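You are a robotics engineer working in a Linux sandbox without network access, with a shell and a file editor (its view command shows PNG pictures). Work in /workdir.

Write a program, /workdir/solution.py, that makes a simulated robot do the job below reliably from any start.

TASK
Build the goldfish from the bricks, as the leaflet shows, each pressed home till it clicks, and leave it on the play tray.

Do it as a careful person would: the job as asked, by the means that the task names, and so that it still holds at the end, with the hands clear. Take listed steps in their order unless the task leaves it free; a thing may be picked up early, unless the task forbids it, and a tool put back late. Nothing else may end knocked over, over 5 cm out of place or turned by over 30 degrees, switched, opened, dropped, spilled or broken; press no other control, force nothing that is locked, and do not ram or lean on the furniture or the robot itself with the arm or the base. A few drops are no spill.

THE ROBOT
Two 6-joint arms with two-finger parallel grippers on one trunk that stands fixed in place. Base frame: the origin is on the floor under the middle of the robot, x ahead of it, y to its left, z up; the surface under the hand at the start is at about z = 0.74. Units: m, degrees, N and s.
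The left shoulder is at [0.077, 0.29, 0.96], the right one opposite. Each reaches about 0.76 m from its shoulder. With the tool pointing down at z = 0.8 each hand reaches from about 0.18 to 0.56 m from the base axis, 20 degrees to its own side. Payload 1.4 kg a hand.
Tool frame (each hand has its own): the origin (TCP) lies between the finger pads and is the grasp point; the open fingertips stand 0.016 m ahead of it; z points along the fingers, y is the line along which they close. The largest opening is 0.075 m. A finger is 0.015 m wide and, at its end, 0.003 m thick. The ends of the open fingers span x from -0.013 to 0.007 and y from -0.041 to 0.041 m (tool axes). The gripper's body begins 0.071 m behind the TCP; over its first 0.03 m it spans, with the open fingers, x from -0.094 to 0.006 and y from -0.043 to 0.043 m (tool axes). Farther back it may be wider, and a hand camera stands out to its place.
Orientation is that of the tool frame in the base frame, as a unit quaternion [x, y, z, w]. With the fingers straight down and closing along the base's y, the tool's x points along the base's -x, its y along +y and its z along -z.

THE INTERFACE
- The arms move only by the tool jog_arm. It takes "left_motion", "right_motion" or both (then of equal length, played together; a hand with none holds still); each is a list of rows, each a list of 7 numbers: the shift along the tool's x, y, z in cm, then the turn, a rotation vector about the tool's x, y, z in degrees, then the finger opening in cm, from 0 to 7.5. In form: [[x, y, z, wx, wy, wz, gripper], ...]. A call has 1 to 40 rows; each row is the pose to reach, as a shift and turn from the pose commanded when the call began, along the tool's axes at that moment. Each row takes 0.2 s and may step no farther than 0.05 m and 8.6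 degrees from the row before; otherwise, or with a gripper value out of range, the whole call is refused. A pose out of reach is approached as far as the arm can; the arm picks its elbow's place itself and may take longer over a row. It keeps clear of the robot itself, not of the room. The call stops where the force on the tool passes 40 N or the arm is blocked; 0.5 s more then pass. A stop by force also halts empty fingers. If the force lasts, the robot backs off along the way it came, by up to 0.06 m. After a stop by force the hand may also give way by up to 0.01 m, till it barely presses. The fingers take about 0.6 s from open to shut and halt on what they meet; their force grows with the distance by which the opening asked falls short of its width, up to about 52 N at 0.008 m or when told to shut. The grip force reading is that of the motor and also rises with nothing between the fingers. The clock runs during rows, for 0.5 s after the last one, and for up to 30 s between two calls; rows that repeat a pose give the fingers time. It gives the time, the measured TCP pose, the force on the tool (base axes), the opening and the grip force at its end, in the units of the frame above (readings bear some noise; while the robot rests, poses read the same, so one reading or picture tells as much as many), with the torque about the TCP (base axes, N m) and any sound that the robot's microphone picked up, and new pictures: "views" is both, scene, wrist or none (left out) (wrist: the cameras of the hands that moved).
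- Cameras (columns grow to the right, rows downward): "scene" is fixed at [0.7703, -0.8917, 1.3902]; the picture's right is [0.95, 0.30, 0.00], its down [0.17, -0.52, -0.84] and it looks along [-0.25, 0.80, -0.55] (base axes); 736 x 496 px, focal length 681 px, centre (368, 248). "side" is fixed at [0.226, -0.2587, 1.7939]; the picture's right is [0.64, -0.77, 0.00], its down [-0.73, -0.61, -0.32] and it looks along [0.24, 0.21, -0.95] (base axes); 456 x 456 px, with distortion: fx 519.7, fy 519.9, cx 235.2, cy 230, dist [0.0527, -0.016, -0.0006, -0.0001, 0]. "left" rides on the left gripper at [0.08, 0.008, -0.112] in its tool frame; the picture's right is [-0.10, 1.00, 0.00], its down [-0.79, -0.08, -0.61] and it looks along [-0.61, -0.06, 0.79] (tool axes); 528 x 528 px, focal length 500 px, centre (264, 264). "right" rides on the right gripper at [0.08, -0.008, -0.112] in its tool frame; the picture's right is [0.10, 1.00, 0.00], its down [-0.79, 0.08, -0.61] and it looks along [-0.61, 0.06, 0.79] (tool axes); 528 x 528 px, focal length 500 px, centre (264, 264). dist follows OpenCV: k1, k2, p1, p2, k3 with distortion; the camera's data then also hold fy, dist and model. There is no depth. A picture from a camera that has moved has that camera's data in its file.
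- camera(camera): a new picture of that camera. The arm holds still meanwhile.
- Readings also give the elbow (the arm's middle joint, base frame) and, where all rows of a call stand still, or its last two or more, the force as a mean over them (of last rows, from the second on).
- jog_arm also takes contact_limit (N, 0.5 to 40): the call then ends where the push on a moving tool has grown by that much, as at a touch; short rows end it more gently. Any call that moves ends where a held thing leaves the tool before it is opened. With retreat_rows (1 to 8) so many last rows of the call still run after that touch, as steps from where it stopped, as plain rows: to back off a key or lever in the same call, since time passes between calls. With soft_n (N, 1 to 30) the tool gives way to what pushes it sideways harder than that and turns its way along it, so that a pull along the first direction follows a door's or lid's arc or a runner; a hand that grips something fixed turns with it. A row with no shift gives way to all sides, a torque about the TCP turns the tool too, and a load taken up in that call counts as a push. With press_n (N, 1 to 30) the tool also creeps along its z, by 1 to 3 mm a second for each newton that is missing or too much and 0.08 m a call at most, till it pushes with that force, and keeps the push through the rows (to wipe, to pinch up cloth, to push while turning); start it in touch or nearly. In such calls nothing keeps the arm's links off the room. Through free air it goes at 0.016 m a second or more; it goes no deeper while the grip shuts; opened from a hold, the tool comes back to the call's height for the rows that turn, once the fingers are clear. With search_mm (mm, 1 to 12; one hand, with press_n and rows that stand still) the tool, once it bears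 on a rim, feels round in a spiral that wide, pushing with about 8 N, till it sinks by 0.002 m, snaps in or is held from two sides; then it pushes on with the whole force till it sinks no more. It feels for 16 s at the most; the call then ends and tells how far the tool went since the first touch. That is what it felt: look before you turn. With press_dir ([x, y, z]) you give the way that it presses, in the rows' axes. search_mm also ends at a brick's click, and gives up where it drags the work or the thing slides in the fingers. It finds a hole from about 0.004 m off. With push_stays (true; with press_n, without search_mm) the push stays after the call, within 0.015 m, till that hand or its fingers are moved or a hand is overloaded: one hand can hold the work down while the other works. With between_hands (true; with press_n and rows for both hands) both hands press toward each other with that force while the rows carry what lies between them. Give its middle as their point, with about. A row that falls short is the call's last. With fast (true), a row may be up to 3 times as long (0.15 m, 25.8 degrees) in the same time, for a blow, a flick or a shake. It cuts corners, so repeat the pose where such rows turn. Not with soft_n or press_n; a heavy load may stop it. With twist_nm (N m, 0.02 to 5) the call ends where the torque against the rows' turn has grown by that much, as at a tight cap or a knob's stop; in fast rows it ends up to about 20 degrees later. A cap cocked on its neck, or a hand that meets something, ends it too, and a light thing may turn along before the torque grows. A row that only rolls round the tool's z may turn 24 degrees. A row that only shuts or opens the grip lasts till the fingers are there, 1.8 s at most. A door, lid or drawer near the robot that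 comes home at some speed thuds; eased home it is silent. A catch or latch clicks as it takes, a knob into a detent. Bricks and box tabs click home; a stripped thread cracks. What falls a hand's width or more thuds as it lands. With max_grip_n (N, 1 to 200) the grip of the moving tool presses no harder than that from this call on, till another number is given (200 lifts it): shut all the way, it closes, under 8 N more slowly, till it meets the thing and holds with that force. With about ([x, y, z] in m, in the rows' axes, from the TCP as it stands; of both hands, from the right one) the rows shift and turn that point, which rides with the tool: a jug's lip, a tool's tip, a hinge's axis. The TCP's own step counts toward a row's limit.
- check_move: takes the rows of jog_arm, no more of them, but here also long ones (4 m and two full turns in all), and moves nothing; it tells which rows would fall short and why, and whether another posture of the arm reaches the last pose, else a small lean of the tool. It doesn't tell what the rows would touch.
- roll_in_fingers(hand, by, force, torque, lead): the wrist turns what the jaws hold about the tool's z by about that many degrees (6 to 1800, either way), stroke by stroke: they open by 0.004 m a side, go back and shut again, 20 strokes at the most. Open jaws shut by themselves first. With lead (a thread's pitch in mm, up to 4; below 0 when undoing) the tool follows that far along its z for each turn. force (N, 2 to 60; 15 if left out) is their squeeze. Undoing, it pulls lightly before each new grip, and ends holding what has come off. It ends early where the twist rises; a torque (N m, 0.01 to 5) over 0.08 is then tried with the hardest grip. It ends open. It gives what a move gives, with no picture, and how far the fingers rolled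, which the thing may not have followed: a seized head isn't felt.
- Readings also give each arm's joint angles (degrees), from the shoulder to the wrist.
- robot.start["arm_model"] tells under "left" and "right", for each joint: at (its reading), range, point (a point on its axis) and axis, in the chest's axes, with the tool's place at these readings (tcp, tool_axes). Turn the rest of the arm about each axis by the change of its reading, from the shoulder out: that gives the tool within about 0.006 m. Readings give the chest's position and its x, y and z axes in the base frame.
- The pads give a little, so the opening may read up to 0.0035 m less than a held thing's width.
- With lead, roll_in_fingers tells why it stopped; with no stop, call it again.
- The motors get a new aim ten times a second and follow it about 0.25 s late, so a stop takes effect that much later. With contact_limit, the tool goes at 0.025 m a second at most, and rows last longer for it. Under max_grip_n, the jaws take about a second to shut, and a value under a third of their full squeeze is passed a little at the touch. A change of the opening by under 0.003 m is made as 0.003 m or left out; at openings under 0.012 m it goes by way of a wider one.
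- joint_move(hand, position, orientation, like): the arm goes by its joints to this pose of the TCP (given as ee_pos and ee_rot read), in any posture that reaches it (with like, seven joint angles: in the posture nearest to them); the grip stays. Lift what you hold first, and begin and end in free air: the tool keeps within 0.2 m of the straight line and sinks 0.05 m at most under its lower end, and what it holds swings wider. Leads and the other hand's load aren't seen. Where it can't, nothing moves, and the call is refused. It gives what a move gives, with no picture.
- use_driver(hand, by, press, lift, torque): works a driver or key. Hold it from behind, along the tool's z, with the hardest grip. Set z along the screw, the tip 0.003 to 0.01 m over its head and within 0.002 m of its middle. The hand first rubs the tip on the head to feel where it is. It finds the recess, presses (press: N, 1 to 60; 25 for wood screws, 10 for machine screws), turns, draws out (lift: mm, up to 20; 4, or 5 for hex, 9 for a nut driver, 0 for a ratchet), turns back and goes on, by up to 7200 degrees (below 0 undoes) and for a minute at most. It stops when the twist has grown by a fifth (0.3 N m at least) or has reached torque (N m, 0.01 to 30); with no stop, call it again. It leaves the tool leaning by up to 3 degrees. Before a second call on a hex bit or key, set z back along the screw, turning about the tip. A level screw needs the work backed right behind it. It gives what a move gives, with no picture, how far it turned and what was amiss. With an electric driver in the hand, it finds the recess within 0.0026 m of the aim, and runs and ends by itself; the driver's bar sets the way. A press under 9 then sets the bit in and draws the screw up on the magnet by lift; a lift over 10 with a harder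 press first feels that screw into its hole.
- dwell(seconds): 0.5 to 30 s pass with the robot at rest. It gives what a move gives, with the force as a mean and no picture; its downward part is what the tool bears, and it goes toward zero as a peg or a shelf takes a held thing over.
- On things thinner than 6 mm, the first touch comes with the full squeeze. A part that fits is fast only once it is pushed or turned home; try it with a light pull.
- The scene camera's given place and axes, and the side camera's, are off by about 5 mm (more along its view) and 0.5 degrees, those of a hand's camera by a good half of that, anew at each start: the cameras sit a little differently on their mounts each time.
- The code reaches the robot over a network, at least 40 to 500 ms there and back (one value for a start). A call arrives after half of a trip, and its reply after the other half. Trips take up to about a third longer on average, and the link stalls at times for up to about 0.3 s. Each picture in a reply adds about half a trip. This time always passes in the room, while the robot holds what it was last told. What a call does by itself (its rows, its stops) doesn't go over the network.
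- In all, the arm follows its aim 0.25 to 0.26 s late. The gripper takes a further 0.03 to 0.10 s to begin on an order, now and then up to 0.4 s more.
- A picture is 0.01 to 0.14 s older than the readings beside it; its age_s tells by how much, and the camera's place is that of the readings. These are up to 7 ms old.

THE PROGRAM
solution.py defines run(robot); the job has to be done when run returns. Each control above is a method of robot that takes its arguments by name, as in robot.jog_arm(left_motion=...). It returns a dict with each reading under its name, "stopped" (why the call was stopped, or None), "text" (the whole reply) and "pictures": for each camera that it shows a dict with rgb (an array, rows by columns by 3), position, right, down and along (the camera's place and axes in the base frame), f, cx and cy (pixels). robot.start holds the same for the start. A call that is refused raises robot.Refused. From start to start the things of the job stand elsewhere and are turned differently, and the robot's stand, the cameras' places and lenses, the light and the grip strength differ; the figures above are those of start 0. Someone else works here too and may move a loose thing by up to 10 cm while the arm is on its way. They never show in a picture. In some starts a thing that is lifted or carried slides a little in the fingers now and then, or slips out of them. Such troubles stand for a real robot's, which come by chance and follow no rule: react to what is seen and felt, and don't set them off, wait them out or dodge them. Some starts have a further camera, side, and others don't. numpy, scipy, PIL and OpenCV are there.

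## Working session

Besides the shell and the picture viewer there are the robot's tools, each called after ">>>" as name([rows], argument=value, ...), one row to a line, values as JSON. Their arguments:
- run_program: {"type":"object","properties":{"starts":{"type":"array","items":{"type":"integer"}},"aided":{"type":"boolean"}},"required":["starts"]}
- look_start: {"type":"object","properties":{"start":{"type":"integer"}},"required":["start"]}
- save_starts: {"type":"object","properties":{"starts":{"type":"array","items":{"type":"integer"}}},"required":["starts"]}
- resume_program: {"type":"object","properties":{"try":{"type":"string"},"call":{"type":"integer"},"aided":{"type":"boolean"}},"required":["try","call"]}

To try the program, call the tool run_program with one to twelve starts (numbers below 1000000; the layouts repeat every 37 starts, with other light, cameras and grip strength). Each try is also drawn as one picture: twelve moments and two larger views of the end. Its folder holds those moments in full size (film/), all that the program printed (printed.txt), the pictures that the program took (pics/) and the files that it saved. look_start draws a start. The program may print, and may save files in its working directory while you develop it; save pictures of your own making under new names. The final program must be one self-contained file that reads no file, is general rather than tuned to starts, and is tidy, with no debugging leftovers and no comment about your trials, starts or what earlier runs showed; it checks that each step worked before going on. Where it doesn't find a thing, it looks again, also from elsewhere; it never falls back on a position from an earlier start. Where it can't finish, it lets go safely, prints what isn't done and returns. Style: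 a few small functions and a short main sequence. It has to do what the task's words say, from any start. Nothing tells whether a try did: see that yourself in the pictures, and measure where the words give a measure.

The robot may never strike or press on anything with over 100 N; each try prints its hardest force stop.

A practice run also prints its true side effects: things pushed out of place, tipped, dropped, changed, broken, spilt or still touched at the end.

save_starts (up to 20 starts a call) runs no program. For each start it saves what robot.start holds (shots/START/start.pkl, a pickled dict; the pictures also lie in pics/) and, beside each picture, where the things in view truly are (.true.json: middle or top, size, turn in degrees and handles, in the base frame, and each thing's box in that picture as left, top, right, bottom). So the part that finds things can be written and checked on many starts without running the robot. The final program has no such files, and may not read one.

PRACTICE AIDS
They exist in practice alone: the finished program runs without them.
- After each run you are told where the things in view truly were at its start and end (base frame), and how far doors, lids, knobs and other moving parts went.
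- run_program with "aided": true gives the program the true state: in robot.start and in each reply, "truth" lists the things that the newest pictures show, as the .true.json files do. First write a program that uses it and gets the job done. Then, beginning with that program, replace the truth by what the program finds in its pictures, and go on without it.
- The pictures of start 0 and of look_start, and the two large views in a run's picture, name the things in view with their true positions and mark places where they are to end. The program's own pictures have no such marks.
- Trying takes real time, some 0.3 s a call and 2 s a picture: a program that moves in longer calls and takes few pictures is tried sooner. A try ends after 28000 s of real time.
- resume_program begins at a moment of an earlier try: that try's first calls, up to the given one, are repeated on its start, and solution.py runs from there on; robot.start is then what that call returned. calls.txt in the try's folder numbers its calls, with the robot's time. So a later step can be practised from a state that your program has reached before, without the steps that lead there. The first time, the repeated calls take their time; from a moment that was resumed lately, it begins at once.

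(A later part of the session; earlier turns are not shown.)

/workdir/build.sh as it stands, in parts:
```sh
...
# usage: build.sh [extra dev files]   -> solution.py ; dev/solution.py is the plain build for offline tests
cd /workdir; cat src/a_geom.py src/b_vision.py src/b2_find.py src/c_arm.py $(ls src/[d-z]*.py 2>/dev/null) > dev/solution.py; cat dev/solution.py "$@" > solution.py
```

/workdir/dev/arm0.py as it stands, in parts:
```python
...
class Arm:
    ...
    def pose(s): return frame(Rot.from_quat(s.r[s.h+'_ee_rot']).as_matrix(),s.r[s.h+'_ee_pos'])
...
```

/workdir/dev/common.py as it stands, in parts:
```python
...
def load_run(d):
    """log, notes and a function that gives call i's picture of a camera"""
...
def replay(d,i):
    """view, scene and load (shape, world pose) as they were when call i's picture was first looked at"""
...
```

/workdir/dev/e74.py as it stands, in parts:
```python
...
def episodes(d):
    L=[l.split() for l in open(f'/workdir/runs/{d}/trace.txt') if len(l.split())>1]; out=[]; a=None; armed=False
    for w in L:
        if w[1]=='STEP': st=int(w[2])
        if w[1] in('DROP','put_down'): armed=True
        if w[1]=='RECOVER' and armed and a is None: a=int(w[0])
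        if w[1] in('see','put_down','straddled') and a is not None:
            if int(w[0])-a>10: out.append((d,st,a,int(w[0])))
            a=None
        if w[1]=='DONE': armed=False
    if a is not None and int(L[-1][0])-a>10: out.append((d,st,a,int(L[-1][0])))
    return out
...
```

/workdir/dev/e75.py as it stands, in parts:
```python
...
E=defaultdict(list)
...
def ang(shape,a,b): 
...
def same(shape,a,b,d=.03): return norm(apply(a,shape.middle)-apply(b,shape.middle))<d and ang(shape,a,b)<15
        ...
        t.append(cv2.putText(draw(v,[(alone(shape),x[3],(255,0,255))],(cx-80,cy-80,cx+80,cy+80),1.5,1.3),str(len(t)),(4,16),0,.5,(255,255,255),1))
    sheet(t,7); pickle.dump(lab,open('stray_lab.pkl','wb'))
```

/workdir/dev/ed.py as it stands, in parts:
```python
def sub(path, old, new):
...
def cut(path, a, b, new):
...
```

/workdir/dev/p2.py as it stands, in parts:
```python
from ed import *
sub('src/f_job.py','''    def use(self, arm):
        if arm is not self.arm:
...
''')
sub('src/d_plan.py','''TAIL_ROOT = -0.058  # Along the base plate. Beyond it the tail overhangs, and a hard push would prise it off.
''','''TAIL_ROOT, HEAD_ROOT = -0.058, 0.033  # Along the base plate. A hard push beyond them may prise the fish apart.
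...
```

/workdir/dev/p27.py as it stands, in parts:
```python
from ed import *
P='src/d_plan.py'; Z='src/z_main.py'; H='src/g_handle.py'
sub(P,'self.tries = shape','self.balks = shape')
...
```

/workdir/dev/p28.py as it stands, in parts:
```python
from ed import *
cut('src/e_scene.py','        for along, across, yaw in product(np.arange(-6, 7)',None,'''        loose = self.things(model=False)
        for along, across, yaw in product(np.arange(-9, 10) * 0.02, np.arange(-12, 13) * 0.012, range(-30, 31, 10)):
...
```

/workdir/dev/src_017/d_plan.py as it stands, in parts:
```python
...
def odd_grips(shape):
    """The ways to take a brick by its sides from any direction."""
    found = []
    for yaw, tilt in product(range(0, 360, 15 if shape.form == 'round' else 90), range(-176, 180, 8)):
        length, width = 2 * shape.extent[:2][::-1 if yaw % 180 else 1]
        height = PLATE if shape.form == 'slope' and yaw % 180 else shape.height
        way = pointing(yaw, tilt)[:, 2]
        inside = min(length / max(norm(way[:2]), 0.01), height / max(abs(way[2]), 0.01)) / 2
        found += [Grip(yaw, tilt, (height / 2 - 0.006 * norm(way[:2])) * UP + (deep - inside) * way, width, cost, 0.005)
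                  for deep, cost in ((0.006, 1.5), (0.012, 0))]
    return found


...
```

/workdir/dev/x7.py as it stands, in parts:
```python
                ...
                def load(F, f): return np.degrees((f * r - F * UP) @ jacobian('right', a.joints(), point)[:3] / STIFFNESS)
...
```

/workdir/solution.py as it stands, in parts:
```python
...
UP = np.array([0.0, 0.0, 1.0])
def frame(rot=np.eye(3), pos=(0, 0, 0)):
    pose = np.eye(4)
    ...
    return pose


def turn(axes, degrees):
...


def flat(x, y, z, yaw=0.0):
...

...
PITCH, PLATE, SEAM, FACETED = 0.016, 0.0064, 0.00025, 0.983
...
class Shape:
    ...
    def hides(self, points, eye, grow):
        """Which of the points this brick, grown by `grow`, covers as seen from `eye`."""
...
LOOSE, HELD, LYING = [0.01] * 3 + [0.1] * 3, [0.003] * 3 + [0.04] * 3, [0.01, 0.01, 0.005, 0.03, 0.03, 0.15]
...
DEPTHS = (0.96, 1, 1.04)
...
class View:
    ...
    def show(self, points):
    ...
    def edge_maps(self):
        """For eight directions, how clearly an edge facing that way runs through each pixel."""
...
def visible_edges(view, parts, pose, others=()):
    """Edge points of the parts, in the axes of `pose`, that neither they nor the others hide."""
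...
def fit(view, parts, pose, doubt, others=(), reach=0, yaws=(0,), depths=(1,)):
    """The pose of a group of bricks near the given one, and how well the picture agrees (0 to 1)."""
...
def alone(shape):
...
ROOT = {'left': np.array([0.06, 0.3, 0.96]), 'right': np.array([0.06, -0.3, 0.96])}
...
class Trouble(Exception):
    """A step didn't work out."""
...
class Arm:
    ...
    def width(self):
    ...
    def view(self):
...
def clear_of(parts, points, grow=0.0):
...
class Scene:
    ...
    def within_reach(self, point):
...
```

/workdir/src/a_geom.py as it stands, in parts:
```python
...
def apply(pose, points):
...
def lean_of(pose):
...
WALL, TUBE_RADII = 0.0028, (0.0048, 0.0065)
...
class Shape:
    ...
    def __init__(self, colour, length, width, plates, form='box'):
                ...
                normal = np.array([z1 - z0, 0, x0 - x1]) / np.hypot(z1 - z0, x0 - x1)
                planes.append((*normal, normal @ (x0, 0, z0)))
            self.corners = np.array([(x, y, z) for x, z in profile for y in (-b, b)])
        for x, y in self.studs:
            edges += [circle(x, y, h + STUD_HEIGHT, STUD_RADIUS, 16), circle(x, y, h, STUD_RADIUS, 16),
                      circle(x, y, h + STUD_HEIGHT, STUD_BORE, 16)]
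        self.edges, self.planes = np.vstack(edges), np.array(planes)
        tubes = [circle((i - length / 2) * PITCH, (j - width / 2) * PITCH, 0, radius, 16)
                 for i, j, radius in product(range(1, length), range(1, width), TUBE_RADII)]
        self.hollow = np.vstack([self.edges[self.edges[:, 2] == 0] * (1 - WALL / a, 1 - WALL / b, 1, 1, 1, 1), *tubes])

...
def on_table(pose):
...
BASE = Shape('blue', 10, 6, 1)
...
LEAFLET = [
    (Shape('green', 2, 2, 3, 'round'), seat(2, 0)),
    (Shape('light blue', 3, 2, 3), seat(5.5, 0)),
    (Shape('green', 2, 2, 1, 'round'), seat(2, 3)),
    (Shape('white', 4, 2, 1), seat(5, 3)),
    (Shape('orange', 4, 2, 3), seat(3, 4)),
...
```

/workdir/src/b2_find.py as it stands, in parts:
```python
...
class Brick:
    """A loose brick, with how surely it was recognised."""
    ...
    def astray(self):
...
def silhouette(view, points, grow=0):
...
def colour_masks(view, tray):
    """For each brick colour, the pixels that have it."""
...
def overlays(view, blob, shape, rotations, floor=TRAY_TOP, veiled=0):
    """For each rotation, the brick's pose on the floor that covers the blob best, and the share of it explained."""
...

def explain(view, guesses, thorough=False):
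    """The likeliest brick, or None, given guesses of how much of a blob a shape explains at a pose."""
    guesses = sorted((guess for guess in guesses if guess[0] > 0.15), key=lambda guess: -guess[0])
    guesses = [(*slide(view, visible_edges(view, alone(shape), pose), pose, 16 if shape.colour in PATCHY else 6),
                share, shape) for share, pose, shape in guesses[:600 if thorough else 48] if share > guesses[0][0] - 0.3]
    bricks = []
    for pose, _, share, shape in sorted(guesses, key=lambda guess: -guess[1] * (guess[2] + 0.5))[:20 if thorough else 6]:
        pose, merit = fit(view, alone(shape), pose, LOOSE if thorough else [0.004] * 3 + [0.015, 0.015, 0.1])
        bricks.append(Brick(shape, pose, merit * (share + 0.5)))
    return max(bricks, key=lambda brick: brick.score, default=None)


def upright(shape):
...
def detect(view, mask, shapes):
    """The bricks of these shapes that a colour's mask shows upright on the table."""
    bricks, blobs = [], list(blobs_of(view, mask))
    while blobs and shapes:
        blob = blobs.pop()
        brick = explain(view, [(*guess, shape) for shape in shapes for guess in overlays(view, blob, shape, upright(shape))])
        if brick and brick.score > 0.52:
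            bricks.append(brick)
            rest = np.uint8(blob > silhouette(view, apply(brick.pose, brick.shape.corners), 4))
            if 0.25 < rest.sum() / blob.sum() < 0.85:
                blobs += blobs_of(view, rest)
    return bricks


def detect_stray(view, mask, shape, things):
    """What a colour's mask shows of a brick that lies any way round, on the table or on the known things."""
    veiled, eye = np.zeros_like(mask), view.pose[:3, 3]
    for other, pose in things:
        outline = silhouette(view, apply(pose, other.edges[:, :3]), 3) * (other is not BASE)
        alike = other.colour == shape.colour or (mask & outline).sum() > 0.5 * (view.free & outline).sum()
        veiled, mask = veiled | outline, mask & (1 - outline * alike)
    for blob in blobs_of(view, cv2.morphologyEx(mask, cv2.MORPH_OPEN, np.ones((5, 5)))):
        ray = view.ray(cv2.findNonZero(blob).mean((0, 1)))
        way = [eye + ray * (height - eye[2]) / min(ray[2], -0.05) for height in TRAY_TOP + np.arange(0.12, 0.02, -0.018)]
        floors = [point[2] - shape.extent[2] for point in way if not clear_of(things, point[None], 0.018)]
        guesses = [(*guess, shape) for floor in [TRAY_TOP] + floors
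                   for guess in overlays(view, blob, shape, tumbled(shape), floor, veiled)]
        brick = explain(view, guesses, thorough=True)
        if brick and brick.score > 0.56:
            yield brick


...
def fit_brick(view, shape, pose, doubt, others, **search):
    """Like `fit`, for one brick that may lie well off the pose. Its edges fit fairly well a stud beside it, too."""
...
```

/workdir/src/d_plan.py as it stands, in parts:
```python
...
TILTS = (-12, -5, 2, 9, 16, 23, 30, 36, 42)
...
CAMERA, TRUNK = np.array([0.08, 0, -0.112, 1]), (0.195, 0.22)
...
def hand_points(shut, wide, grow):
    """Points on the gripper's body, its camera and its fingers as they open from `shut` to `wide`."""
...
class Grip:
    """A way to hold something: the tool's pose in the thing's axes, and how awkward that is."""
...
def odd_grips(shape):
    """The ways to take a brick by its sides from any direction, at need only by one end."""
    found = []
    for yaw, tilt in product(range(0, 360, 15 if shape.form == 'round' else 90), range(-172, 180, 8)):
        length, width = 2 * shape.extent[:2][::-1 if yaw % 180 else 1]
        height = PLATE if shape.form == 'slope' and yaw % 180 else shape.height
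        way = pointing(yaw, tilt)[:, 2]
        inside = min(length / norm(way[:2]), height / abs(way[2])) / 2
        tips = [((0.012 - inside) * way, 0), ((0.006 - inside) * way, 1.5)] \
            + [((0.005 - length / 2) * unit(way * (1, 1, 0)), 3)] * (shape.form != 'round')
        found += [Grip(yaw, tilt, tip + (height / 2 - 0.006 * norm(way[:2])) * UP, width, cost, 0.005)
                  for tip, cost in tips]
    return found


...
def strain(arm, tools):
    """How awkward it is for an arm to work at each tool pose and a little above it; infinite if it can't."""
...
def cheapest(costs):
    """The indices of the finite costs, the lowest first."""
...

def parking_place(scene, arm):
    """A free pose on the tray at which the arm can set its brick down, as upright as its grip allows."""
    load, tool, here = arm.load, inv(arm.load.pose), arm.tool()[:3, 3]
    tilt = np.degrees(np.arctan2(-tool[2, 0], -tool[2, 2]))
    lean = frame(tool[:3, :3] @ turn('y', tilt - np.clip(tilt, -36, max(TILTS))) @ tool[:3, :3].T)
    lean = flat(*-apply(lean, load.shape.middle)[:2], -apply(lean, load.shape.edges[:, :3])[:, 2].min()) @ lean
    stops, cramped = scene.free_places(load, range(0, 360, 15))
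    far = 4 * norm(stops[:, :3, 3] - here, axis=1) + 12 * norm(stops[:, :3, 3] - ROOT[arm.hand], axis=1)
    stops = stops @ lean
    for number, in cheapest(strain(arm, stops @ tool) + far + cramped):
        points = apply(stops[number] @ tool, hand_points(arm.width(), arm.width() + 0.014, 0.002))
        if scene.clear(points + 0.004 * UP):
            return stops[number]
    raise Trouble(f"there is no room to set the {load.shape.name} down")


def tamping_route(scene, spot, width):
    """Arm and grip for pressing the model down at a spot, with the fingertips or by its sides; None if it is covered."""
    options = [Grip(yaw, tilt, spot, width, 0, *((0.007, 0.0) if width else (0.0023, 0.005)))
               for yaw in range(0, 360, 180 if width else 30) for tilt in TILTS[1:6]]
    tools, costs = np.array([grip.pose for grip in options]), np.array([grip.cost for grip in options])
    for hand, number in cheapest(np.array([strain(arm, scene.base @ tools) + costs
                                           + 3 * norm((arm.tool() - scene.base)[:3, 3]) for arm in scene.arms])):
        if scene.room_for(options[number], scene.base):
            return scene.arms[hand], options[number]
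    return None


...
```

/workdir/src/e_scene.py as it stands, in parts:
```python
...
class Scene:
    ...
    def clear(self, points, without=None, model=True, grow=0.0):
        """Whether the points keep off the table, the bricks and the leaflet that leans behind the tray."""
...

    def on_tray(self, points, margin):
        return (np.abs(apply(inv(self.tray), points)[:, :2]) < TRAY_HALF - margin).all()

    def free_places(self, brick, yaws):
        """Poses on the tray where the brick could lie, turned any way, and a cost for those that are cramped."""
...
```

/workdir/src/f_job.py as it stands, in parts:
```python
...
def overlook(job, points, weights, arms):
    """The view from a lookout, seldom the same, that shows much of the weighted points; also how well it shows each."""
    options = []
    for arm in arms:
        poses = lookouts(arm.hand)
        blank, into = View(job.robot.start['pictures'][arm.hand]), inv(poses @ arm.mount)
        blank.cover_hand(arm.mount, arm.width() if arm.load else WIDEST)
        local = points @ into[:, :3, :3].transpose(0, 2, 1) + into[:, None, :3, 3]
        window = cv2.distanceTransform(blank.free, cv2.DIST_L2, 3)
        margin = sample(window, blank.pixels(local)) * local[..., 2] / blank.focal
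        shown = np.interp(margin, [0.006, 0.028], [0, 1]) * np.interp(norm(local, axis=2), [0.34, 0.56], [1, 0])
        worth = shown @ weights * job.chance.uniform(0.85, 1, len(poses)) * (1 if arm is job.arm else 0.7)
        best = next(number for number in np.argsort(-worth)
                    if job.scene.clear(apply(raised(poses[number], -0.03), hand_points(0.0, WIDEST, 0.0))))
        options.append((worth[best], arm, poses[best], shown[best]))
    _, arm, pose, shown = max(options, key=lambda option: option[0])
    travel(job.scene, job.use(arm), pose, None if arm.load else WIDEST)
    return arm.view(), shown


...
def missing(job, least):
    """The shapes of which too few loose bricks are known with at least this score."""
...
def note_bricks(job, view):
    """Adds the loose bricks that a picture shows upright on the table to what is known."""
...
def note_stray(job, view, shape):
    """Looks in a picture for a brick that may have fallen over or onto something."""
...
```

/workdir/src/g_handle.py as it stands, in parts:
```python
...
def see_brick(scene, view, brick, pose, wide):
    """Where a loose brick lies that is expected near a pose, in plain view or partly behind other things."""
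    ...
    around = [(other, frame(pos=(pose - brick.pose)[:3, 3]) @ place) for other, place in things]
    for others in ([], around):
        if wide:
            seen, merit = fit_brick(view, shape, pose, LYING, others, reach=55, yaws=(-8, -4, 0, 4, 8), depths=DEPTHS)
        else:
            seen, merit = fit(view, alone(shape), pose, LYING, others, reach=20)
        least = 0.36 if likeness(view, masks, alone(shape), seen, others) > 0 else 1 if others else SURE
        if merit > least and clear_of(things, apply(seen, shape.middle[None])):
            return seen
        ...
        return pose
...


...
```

View /workdir/dev/v.png

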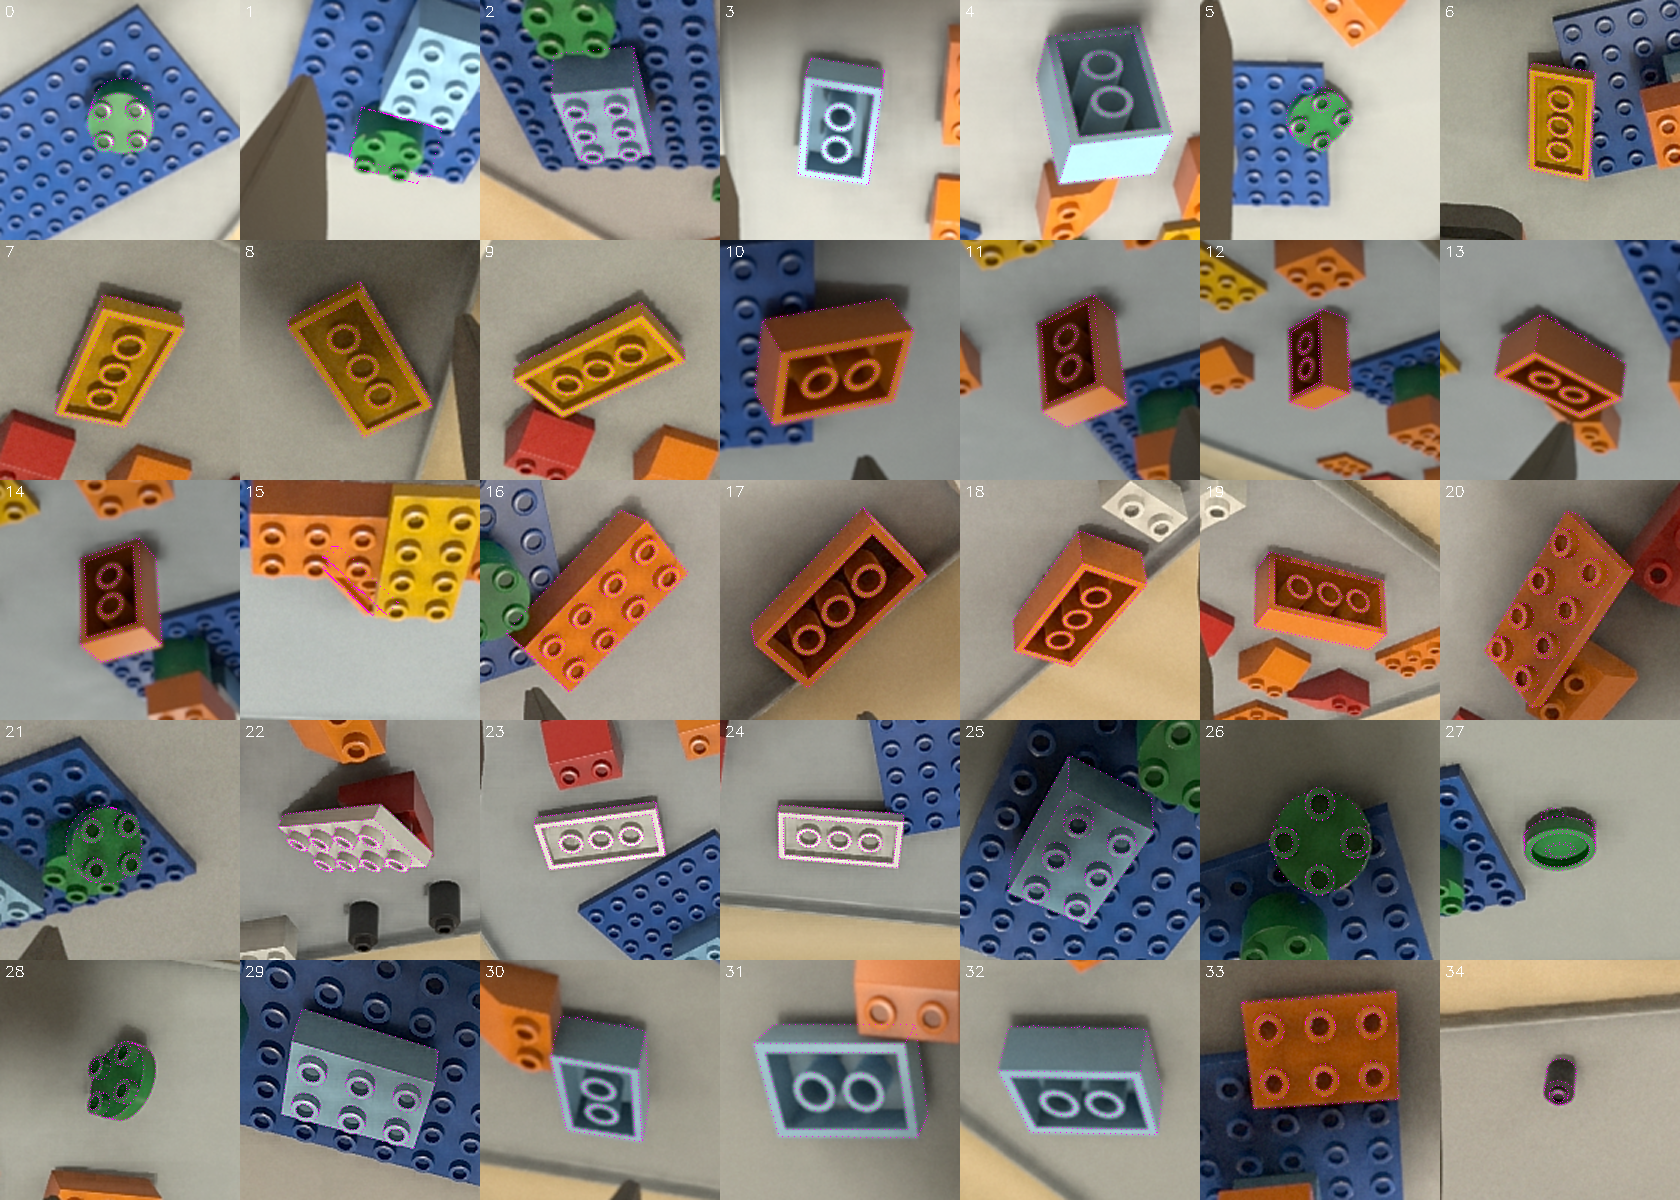

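```bash
cd /workdir/dev; cat > e76.py <<'E'
from e75 import *
lab=pickle.load(open('stray_lab.pkl','rb')); K=list(E); lab[K[1]]=lab[K[2]]; lab[K[15]]=None
data=[]
for ep,rows in E.items():
    shape=LEAFLET[ep[1]-1][0]
    if ep==K[34]: continue
    for i,box,area,c,f in rows:
        if f: data.append((K.index(ep),i,area,c,f,{k:lab[ep] is not None and same(shape,lab[ep],x[0],.04) for k,x in f.items()}))
print(len(data), sum(any(d[5].values()) for d in data))
pre={'old':lambda x:x[1]*(x[2]+.5),'sqrt':lambda x:(x[1]-.12)*x[3]**.5*(x[2]+.5),'lin':lambda x:(x[1]-.2)*x[3]*(x[2]+.5),'all':None}
fin={'old':lambda m,n,r,s:m*(s+.5),'mrs':lambda m,n,r,s:m*r*(s+.5),'mr':lambda m,n,r,s:m*r,'mrrs':lambda m,n,r,s:m*r*r*(s+.5)}
for a,P in pre.items():
  for b,F in fin.items():
    out=[]
    for e,i,area,c,f,ok in data:
        ks=sorted(f,key=lambda k:-P(c[k]))[:20] if P else list(f)
        s,k=max((F(*f[k][1:],c[k][2]),k) for k in ks); out.append((s,ok[k],e,i,area,lean_of(f[k][0])))
    out=np.array(out); good=out[out[:,1]>0]; bad=out[out[:,1]==0]; bad=bad[np.argsort(-bad[:,0])]
    best=[out[out[:,2]==e][np.argmax(out[out[:,2]==e][:,0])][1] for e in set(out[:,2])]
    print(a,b,'good',len(good),np.percentile(good[:,0],[10,25,50,75]),'bad',bad[[0,2,5,10,20],0],'above bad5',(good[:,0]>bad[5,0]).sum(),'eps',sum(best),len(best))
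    if (a,b)==('sqrt','mrs'): print(bad[:14])
E
python e76.py
```

```text
371 162
old old good 141 [0.67 0.76 0.83 0.94] bad [1.06 1.02 0.96 0.87 0.81] above bad5 34 eps 28.0 34
old mrs good 157 [0.5  0.56 0.64 0.72] bad [0.84 0.67 0.61 0.57 0.52] above bad5 94 eps 31.0 34
old mr good 157 [0.37 0.41 0.46 0.52] bad [0.67 0.51 0.49 0.45 0.43] above bad5 61 eps 30.0 34
old mrrs good 155 [0.37 0.43 0.5  0.57] bad [0.73 0.54 0.5  0.48 0.41] above bad5 79 eps 31.0 34
sqrt old good 141 [0.67 0.76 0.83 0.94] bad [1.06 1.01 0.96 0.86 0.81] above bad5 34 eps 28.0 34
sqrt mrs good 158 [0.5  0.56 0.64 0.72] bad [0.84 0.64 0.61 0.56 0.52] above bad5 95 eps 31.0 34
[[   0.84    0.     17.    146.    135.     15.9 ]
 [   0.67    0.     20.    313.    114.     29.85]
 [   0.64    0.     17.    146.    104.     12.3 ]
 [   0.64    0.     27.    152.   1853.    154.32]
 [   0.61    0.     22.    165.    315.     43.71]
 [   0.61    0.      6.    135.     98.     38.43]
 [   0.6     0.      6.    132.    197.    153.34]
 [   0.59    0.     27.    159.    901.    168.83]
 [   0.58    0.     12.    230.    452.     25.38]
 [   0.57    0.     33.    243.    229.    146.04]
 [   0.56    0.      8.    223.    186.    146.52]
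 [   0.56    0.     14.    281.    117.    143.79]
 [   0.56    0.     22.    166.     78.     51.63]
 [   0.55    0.     23.    214.    569.     88.68]]
sqrt mr good 158 [0.37 0.41 0.46 0.52] bad [0.67 0.51 0.48 0.45 0.43] above bad5 71 eps 31.0 34
sqrt mrrs good 156 [0.37 0.43 0.5  0.57] bad [0.73 0.54 0.5  0.48 0.4 ] above bad5 80 eps 31.0 34
lin old good 140 [0.67 0.76 0.83 0.95] bad [1.06 1.01 0.96 0.86 0.81] above bad5 34 eps 28.0 34
lin mrs good 157 [0.5  0.56 0.64 0.72] bad [0.84 0.64 0.61 0.56 0.51] above bad5 95 eps 31.0 34
lin mr good 157 [0.37 0.41 0.46 0.52] bad [0.67 0.51 0.48 0.45 0.43] above bad5 71 eps 31.0 34
lin mrrs good 154 [0.38 0.44 0.5  0.57] bad [0.73 0.5  0.49 0.43 0.39] above bad5 82 eps 31.0 34
all old good 138 [0.67 0.76 0.83 0.95] bad [1.06 1.02 0.96 0.87 0.81] above bad5 34 eps 28.0 34
all mrs good 158 [0.5  0.56 0.64 0.72] bad [0.84 0.67 0.61 0.57 0.52] above bad5 94 eps 31.0 34
all mr good 158 [0.37 0.41 0.46 0.52] bad [0.67 0.51 0.49 0.45 0.43] above bad5 61 eps 30.0 34
all mrrs good 155 [0.37 0.43 0.5  0.57] bad [0.73 0.54 0.5  0.48 0.41] above bad5 80 eps 31.0 34
```

```bash
cd /workdir && cat > dev/p1.py <<'E'
from ed import *
sub('src/a_geom.py', "product(range(1, length), range(1, width), TUBE_RADII)]", "product(range(1, length), range(1, width), TUBE_RADII) if form != 'round']")
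sub('src/b2_find.py', '''def explain(view, guesses, thorough=False):
''', '''def accounted(view, blob, shape, pose):
    """The share of the picture's edges, where the brick covers the blob, that are the brick's."""
    edges, off = visible_edges(view, alone(shape), pose), np.ones_like(blob)
    ends = [view.show(apply(pose, edges[:, :3] + along * edges[:, 3:])) for along in (-0.0011, 0.0011)]
    cv2.polylines(off, list(np.round(np.stack(ends, 1)).astype(np.int32)), False, 0)
    patch = cv2.dilate(blob & silhouette(view, apply(pose, shape.edges[:, :3]), 3), np.ones((5, 5))) > 0
    strength = view.edge_maps()[:, patch].max(0) ** 2
    return strength @ np.exp(-cv2.distanceTransform(off, cv2.DIST_L2, 3)[patch] ** 2 / 8) / (strength.sum() + 1e-6)


def explain(view, blob, guesses, thorough=False):
''')
sub('src/b2_find.py', "        bricks.append(Brick(shape, pose, merit * (share + 0.5)))\n", "        bricks.append(Brick(shape, pose, merit and merit * (share + 0.5) * accounted(view, blob, shape, pose) / 0.8))\n")
sub('src/b2_find.py', "        brick = explain(view, [(*guess, shape) for shape in shapes for guess in overlays(view, blob, shape, upright(shape))])\n",
"        guesses = [(*guess, shape) for shape in shapes for guess in overlays(view, blob, shape, upright(shape))]\n        brick = explain(view, blob, guesses)\n")
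sub('src/b2_find.py', "explain(view, guesses, thorough=True)", "explain(view, blob, guesses, thorough=True)")
E
cd dev; python p1.py; cd ..; ./build.sh; cd dev; cat > e77.py <<'E'
"""upright detector with and without the recall term, on first surveys (labelled by where each brick was taken later)"""
from common import *
import solution as S
from solution import *
from e75 import same,E
acc=S.accounted; out=[]
def both(v,sc,wanted):
    res=[]
    for f in (lambda *a:.8,acc):
        S.accounted=f; masks=colour_masks(v,sc.tray)
        for shape,place in sc.built[1:]: masks[shape.colour]&=1-silhouette(v,apply(sc.base@place,shape.edges[:,:3]),10)
        res.append([b for c,m in masks.items() for b in detect(v,m,[s for s in dict.fromkeys(wanted) if s.colour==c]) if sc.within_reach(apply(on_table(b.pose),b.shape.middle)) and clear_of([(BASE,sc.base)],on_table(b.pose)[None,:3,3],.004)])
    return res
if sys.argv[1]=='a':
    for d in sorted(glob.glob('/workdir/runs/028_*')+glob.glob('/workdir/runs/030_*')):
        R=load_run(d.split('/')[-1]); first=[n for n in R[1] if n[1]=='step'][0]; known=[(LEAFLET[k][0],p) for k,p,s in first[2]['loose']]
        calls=[int(l.split()[0]) for l in open(d+'/trace.txt') if ' noted ' in l and int(l.split()[0])<=first[0]]
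        for i in calls[:6]:
            v,sc,a=replay(R,i)
            for j,bs in enumerate(both(v,sc,[s for s,_ in LEAFLET])):
                out+=[(j,d[-3:],i,b.shape.name,float(b.score),any(s is b.shape and same(s,p,b.pose,.03) for s,p in known)) for b in bs]
else:
    lab=pickle.load(open('stray_lab.pkl','rb'))
    for ep,rows in E.items():
        R=load_run(ep[0]); shape=LEAFLET[ep[1]-1][0]
        if lean_of(lab[ep])<20: continue
        for i in sorted({r[0] for r in rows}):
            v,sc,a=replay(R,i)
            for j,bs in enumerate(both(v,sc,[shape])):
                out+=[(j,ep[0][-3:],i,b.shape.name,float(b.score),False) for b in bs if norm((b.pose-lab[ep])[:2,3])<.035]
pickle.dump(out,open(f'up_{sys.argv[1]}.pkl','wb'))
for j in (0,1):
    g=[o[4] for o in out if o[0]==j and o[5]]; b=sorted([(round(o[4],2),*o[1:4]) for o in out if o[0]==j and not o[5]])[::-1]
    print(j,'good',len(g),g and np.percentile(g,[2,10,25,50,75]).round(2).tolist(),'bad',len(b),b[:10])
    for n in sorted({o[3] for o in out if o[5]}):
        g=[o[4] for o in out if o[0]==j and o[5] and o[3]==n]; print('    ',n[:22],len(g),np.percentile(g,[10,50]).round(2),end='')
    print()
E
export OMP_NUM_THREADS=1 OPENBLAS_NUM_THREADS=1; (timeout 560 python e77.py b > s2.log 2>&1 &); timeout 560 python e77.py a; cat s2.log
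```

```text
0 good 600 [0.59, 0.71, 0.8, 0.87, 0.93] bad 17 [(0.81, '558', 13, 'orange 2x2 sloped brick'), (0.79, '566', 14, 'orange 2x2 sloped brick'), (0.77, '558', 11, 'orange 2x2 sloped brick'), (0.74, '570', 10, 'light blue 2x3 brick'), (0.74, '567', 12, 'orange 2x3 plate'), (0.73, '562', 15, 'white 1x2 brick'), (0.72, '584', 14, 'white 1x2 brick'), (0.7, '584', 14, 'white 1x2 brick'), (0.69, '565', 16, 'orange 2x3 plate'), (0.68, '580', 14, 'white 1x2 brick')]
     black 1x1 round brick 75 [0.75 0.91]     green 2x2 round brick 35 [0.65 0.82]     green 2x2 round plate 48 [0.74 0.87]     light blue 2x3 brick 36 [0.6  0.79]     orange 2x2 brick 33 [0.75 0.88]     orange 2x2 sloped bric 89 [0.8  0.88]     orange 2x3 brick 31 [0.73 0.87]     orange 2x3 plate 40 [0.67 0.86]     orange 2x4 brick 23 [0.71 0.86]     orange 2x4 plate 22 [0.74 0.84]     red 2x2 sloped brick 45 [0.82 0.91]     red 2x3 sloped brick 44 [0.77 0.88]     white 1x2 brick 22 [0.63 0.8 ]     white 2x4 plate 26 [0.65 0.84]     yellow 2x4 plate 31 [0.75 0.85]
1 good 601 [0.57, 0.71, 0.78, 0.85, 0.92] bad 15 [(0.78, '558', 13, 'orange 2x2 sloped brick'), (0.74, '584', 14, 'white 1x2 brick'), (0.72, '562', 15, 'white 1x2 brick'), (0.72, '558', 11, 'orange 2x2 sloped brick'), (0.7, '584', 14, 'white 1x2 brick'), (0.7, '566', 14, 'orange 2x2 sloped brick'), (0.7, '565', 16, 'orange 2x3 plate'), (0.67, '570', 10, 'light blue 2x3 brick'), (0.65, '580', 14, 'white 1x2 brick'), (0.64, '570', 10, 'orange 2x3 plate')]
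     black 1x1 round brick 72 [0.73 0.84]     green 2x2 round brick 35 [0.65 0.79]     green 2x2 round plate 49 [0.79 0.92]     light blue 2x3 brick 36 [0.55 0.75]     orange 2x2 brick 33 [0.73 0.87]     orange 2x2 sloped bric 89 [0.75 0.85]     orange 2x3 brick 31 [0.73 0.87]     orange 2x3 plate 40 [0.75 0.91]     orange 2x4 brick 23 [0.67 0.82]     orange 2x4 plate 23 [0.79 0.91]     red 2x2 sloped brick 45 [0.8  0.89]     red 2x3 sloped brick 44 [0.69 0.81]     white 1x2 brick 23 [0.6  0.82]     white 2x4 plate 27 [0.61 0.9 ]     yellow 2x4 plate 31 [0.79 0.87]
0 good 0 [] bad 28 [(0.63, '585', 239, 'orange 2x3 plate'), (0.6, '582', 214, 'white 2x4 plate'), (0.6, '581', 140, 'orange 2x4 brick'), (0.59, '583', 111, 'green 2x2 round plate'), (0.58, '582', 253, 'white 2x4 plate'), (0.58, '582', 251, 'white 2x4 plate'), (0.58, '582', 212, 'white 2x4 plate'), (0.58, '581', 143, 'orange 2x4 brick'), (0.57, '584', 198, 'light blue 2x3 brick'), (0.57, '582', 217, 'white 2x4 plate')]

1 good 0 [] bad 13 [(0.66, '582', 214, 'white 2x4 plate'), (0.62, '582', 253, 'white 2x4 plate'), (0.6, '583', 111, 'green 2x2 round plate'), (0.59, '581', 140, 'orange 2x4 brick'), (0.58, '582', 251, 'white 2x4 plate'), (0.58, '582', 217, 'white 2x4 plate'), (0.55, '585', 239, 'orange 2x3 plate'), (0.55, '582', 250, 'white 2x4 plate'), (0.55, '581', 171, 'orange 2x4 brick'), (0.53, '583', 159, 'green 2x2 round plate')]
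```

```bash
cd /workdir && cat > dev/p1.py <<'E'
from ed import *
sub('src/b2_find.py', "        if brick and brick.score > 0.56:\n", "        if brick and brick.score > 0.58:\n")
sub('src/d_plan.py', "range(-172, 180, 8)):", "range(-176, 180, 8)):")
sub('src/d_plan.py', """        found += [Grip(yaw, tilt, tip + (height / 2 - 0.006 * norm(way[:2])) * UP, width, cost, 0.005)
""", """        futile = 5 * (shape.height == PLATE and tilt < -110)  # Such a grip can't turn a plate over far enough.
        found += [Grip(yaw, tilt, tip + (height / 2 - 0.006 * norm(way[:2])) * UP, width, cost + futile, 0.005)
""")
cut('src/d_plan.py', "def parking_place(scene, arm):", "def tamping_route(", '''def righted(load, steepest):
    """A held brick's pose over the table, as upright as this tilt of the hand allows, with the camera off the table."""
    tool = inv(load.pose)
    tilt = np.degrees(np.arctan2(-tool[2, 0], -tool[2, 2]))
    lean = frame(tool[:3, :3] @ turn('y', tilt - np.clip(tilt, -36, steepest)) @ tool[:3, :3].T)
    points = np.vstack([load.shape.edges[:, :3], apply(tool, CAMERA[:3] + (0.032, 0, 0.012))])
    return flat(*-apply(lean, load.shape.middle)[:2], -apply(lean, points)[:, 2].min()) @ lean


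def parking_place(scene, arm):
    """A free pose on the tray at which the arm can set its brick down. A plate has to be tipped beyond its edge."""
    load, tool, here = arm.load, inv(arm.load.pose), arm.tool()[:3, 3]
    places, cramped = scene.free_places(load, range(0, 360, 15))
    far = 4 * norm(places[:, :3, 3] - here, axis=1) + 12 * norm(places[:, :3, 3] - ROOT[arm.hand], axis=1)
    for steepest in [60] * (load.shape.height == PLATE) + [max(TILTS)]:
        stops = places @ righted(load, steepest)
        for number, in cheapest(strain(arm, stops @ tool) + far + cramped):
            points = apply(stops[number] @ tool, hand_points(arm.width(), arm.width() + 0.014, 0.002))
            if scene.clear(points + 0.004 * UP):
                return stops[number]
    raise Trouble(f"there is no room to set the {load.shape.name} down")


''')
sub('src/e_scene.py', '''    def on_tray(self''', '''    def unhidden(self, points, cameras):
        """By camera position and point, whether the line of sight misses what is built."""
        seen = np.ones((len(cameras), len(points)), bool)
        for shape, place in self.built[1:]:
            spots, eyes = (apply(inv(self.base @ place), positions) for positions in (points, cameras))
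            for number in np.flatnonzero(norm(spots, axis=1) < 0.14):
                seen[:, number] &= ~shape.hides(eyes, spots[number], 0.004)
        return seen

    def on_tray(self''')
sub('src/f_job.py', "        worth = shown @ weights", "        shown *= job.scene.unhidden(points, (poses @ CAMERA)[:, :3])\n        worth = shown @ weights")
sub('src/g_handle.py', """            seen, merit = fit_brick(view, shape, pose, LYING, others, reach=55, yaws=(-8, -4, 0, 4, 8), depths=DEPTHS)
        else:
            seen, merit = fit(view, alone(shape), pose, LYING, others, reach=20)
""", """            seen, merit = fit_brick(view, shape, pose, doubt, others, reach=reach, yaws=range(-8, 9, 4), depths=DEPTHS)
        else:
            seen, merit = fit(view, alone(shape), pose, doubt, others, reach=20)
""")
sub('src/g_handle.py', "    for others in ([], around):\n", "    doubt, reach = (LOOSE, 90) if brick.astray() else (LYING, 55)\n    for others in ([], around):\n")
E
cd dev; python p1.py; cd ..; ./build.sh; cd dev; cat > e78.py <<'E'
"""the stray survey replayed on the logged views, then the wide look"""
from common import *
import solution as S
from solution import *
from e75 import same,E,ang
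lab=pickle.load(open('stray_lab.pkl','rb')); K=list(E); lab[K[1]]=lab[K[2]]
for ep in K[int(sys.argv[1])::2]:
    R=load_run(ep[0]); shape=LEAFLET[ep[1]-1][0]
    L=[l.split() for l in open(f'/workdir/runs/{ep[0]}/trace.txt') if len(l.split())>1]
    calls=[int(w[0]) for w in L if w[1]=='noted' and ep[2]<int(w[0])<=ep[3]]; takes=[int(w[0]) for w in L if w[1]=='take' and ep[2]<int(w[0])<=ep[3]]
    class J: 
        wanted=lambda s=None:[s for s,_ in LEAFLET[ep[1]-1:]]
    J.scene=replay(R,calls[0])[1]; old=list(J.scene.loose)
    for count,i in enumerate(calls[:14]):
        v=replay(R,i)[0]; note_bricks(J,v)
        if shape in missing(J,.7): note_stray(J,v,shape)
        if shape not in missing(J,.7-.012*count): break
    new=[b for b in J.scene.loose if b.shape is shape and b not in old]; txt=''
    for b in new:
        txt+=f' score {b.score:.2f} at {(b.pose[:3,3]*1e3).round()} off {((apply(b.pose,shape.middle)-apply(lab[ep],shape.middle))*1e3).round()} ang {ang(shape,b.pose,lab[ep]):.0f} |'
        for t in takes:
            i=min(n[0] for n in R[1] if n[1]=='view' and n[0]>t); v,sc,a=replay(R,i); sc.loose=J.scene.loose
            try: p=see_brick(sc,v,b,b.pose,True); txt+=f' {i}: {fit(v,alone(shape),p,HELD)[1]:.2f} a{ang(shape,p,lab[ep]):.0f} d{norm((p-b.pose)[:3,3])*1e3:.0f}'
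            except Trouble: txt+=f' {i}: FAIL {v.show(apply(b.pose,shape.middle)).round()}'
    print(K.index(ep),ep[0][-3:],shape.name[:16],count,txt,flush=True)
E
export OMP_NUM_THREADS=1 OPENBLAS_NUM_THREADS=1; (timeout 560 python e78.py 1 > s2.log 2>&1 &); timeout 560 python e78.py 0;  while pgrep -f "python e78.py" >/dev/null; do sleep 2; done; cat s2.log
```

```text
0 577 green 2x2 round  2  score 0.70 at [512. 112. 762.] off [ 4. -6. -3.] ang 23 | 55: 0.49 a14 d4
2 577 light blue 2x3 b 4  score 0.66 at [505.  86. 751.] off [0. 0. 0.] ang 0 | 166: 0.48 a2 d11
4 577 light blue 2x3 b 3  score 0.88 at [342. 166. 767.] off [0. 0. 0.] ang 0 | 248: 0.71 a1 d10
6 578 yellow 2x4 plate 0  score 0.90 at [415. -87. 759.] off [3. 5. 1.] ang 3 | 142: FAIL [233.  96.] 164: FAIL [443.  94.]
8 578 yellow 2x4 plate 0  score 0.98 at [410. 302. 750.] off [0. 0. 0.] ang 0 | 225: 0.66 a1 d6
10 580 orange 2x3 brick 2  score 0.82 at [447.  93. 774.] off [0. 0. 0.] ang 0 | 178: 0.62 a5 d9
12 580 orange 2x3 brick 0  score 0.75 at [ 484. -144.  766.] off [-16.   1.   4.] ang 6 | 240: 0.66 a8 d6
14 580 orange 2x3 brick 0  score 0.86 at [559. 169. 778.] off [ 72. 306.   4.] ang 80 | 297: FAIL [-31. 711.]
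16 581 orange 2x4 brick 0  score 0.90 at [452. 159. 751.] off [ 3. -0. -1.] ang 1 | 125: 0.62 a2 d4
18 581 orange 2x4 brick 0  score 0.94 at [420. 366. 765.] off [-1. -1. -1.] ang 1 | 177: 0.67 a1 d2 193: 0.76 a2 d3
20 581 orange 2x4 plate 0  score 0.92 at [493. 241. 755.] off [0. 0. 0.] ang 0 | 322: 0.66 a1 d4 342: 0.60 a1 d1 362: 0.67 a1 d4
22 582 white 2x4 plate 0  score 0.96 at [ 474. -230.  760.] off [0. 0. 0.] ang 0 | 178: 0.60 a1 d5 198: 0.66 a1 d8
24 582 white 2x4 plate 0  score 1.03 at [ 538. -146.  756.] off [ 3. -1.  1.] ang 1 | 261: 0.77 a1 d4
26 583 green 2x2 round  0  score 0.88 at [419. 104. 750.] off [-10.  -0.  -5.] ang 6 | 119: 0.61 a8 d9 139: 0.62 a8 d13
28 583 green 2x2 round  0  score 0.88 at [289. 259. 751.] off [-0. -1.  1.] ang 1 | 197: 0.53 a4 d13 219: 0.50 a3 d14
30 584 light blue 2x3 b 3  score 0.70 at [ 568. -104.  762.] off [-0. -1. -5.] ang 1 |
32 584 light blue 2x3 b 1  score 0.71 at [598. -84. 765.] off [ 4. -3. -4.] ang 2 | 199: 0.59 a1 d8
34 585 black 1x1 round  0  score 1.03 at [500.  52. 749.] off [ 101. -130.    6.] ang 92 | 384: FAIL [181. 332.] 397: FAIL [184. 339.] 405: FAIL [186. 330.] 416: FAIL [185. 338.]
1 577 light blue 2x3 b 3  score 0.67 at [500.  65. 777.] off [ -6. -28.  23.] ang 43 | 138: FAIL [ 53. 121.]
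3 577 light blue 2x3 b 0  score 0.81 at [337. 217. 772.] off [-4.  3.  2.] ang 4 | 193: 0.65 a3 d8
5 577 green 2x2 round  2  score 0.81 at [477. 142. 756.] off [ 0. -0. -0.] ang 1 | 310: 0.58 a2 d11 331: 0.62 a3 d6
7 578 yellow 2x4 plate 1  score 0.71 at [401. 267. 753.] off [-2.  3.  7.] ang 9 | 194: 0.73 a2 d7
9 578 yellow 2x4 plate 0  score 0.87 at [398. 248. 750.] off [4. 1. 3.] ang 1 | 251: 0.69 a3 d6
11 580 orange 2x3 brick 1  score 0.83 at [ 502. -140.  766.] off [0. 0. 0.] ang 0 | 214: 0.66 a4 d18
13 580 orange 2x3 brick 0  score 0.83 at [ 503. -125.  765.] off [18.  6.  7.] ang 3 | 269: 0.65 a4 d7
15 580 orange 2x4 plate 11  score 0.67 at [523.  -9. 754.] off [ 27.  11. -25.] ang 137 |
17 581 orange 2x4 brick 1  score 0.90 at [430. 370. 764.] off [ 4. -0. -1.] ang 1 | 153: 0.75 a1 d6
19 581 orange 2x4 brick 0  score 1.08 at [451. 346. 757.] off [-0. -0.  0.] ang 0 | 221: 0.63 a1 d6
21 582 green 2x2 round  0  score 0.88 at [458.  15. 763.] off [-2. -2. -0.] ang 2 | 125: 0.59 a3 d4
23 582 white 2x4 plate 0  score 1.09 at [ 502. -165.  753.] off [ 2. -4.  2.] ang 1 | 221: 0.78 a2 d3 236: 0.76 a1 d5
25 583 light blue 2x3 b 1  score 0.76 at [414.  17. 755.] off [ 1.  2. -0.] ang 0 | 70: 0.56 a6 d2
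27 583 green 2x2 round  0  score 0.86 at [398. 128. 757.] off [10.  7. -4.] ang 4 | 166: 0.66 a6 d8
29 584 light blue 2x3 b 0  score 1.08 at [457.  25. 752.] off [0. 0. 0.] ang 0 | 95: 0.70 a1 d4 117: 0.59 a1 d5
31 584 light blue 2x3 b 0  score 0.70 at [ 569. -102.  768.] off [ 5. -2.  3.] ang 0 | 175: 0.57 a0 d2
33 585 orange 2x3 plate 0  score 0.89 at [474.  84. 750.] off [-2. -1.  2.] ang 2 | 251: 0.61 a1 d1
```

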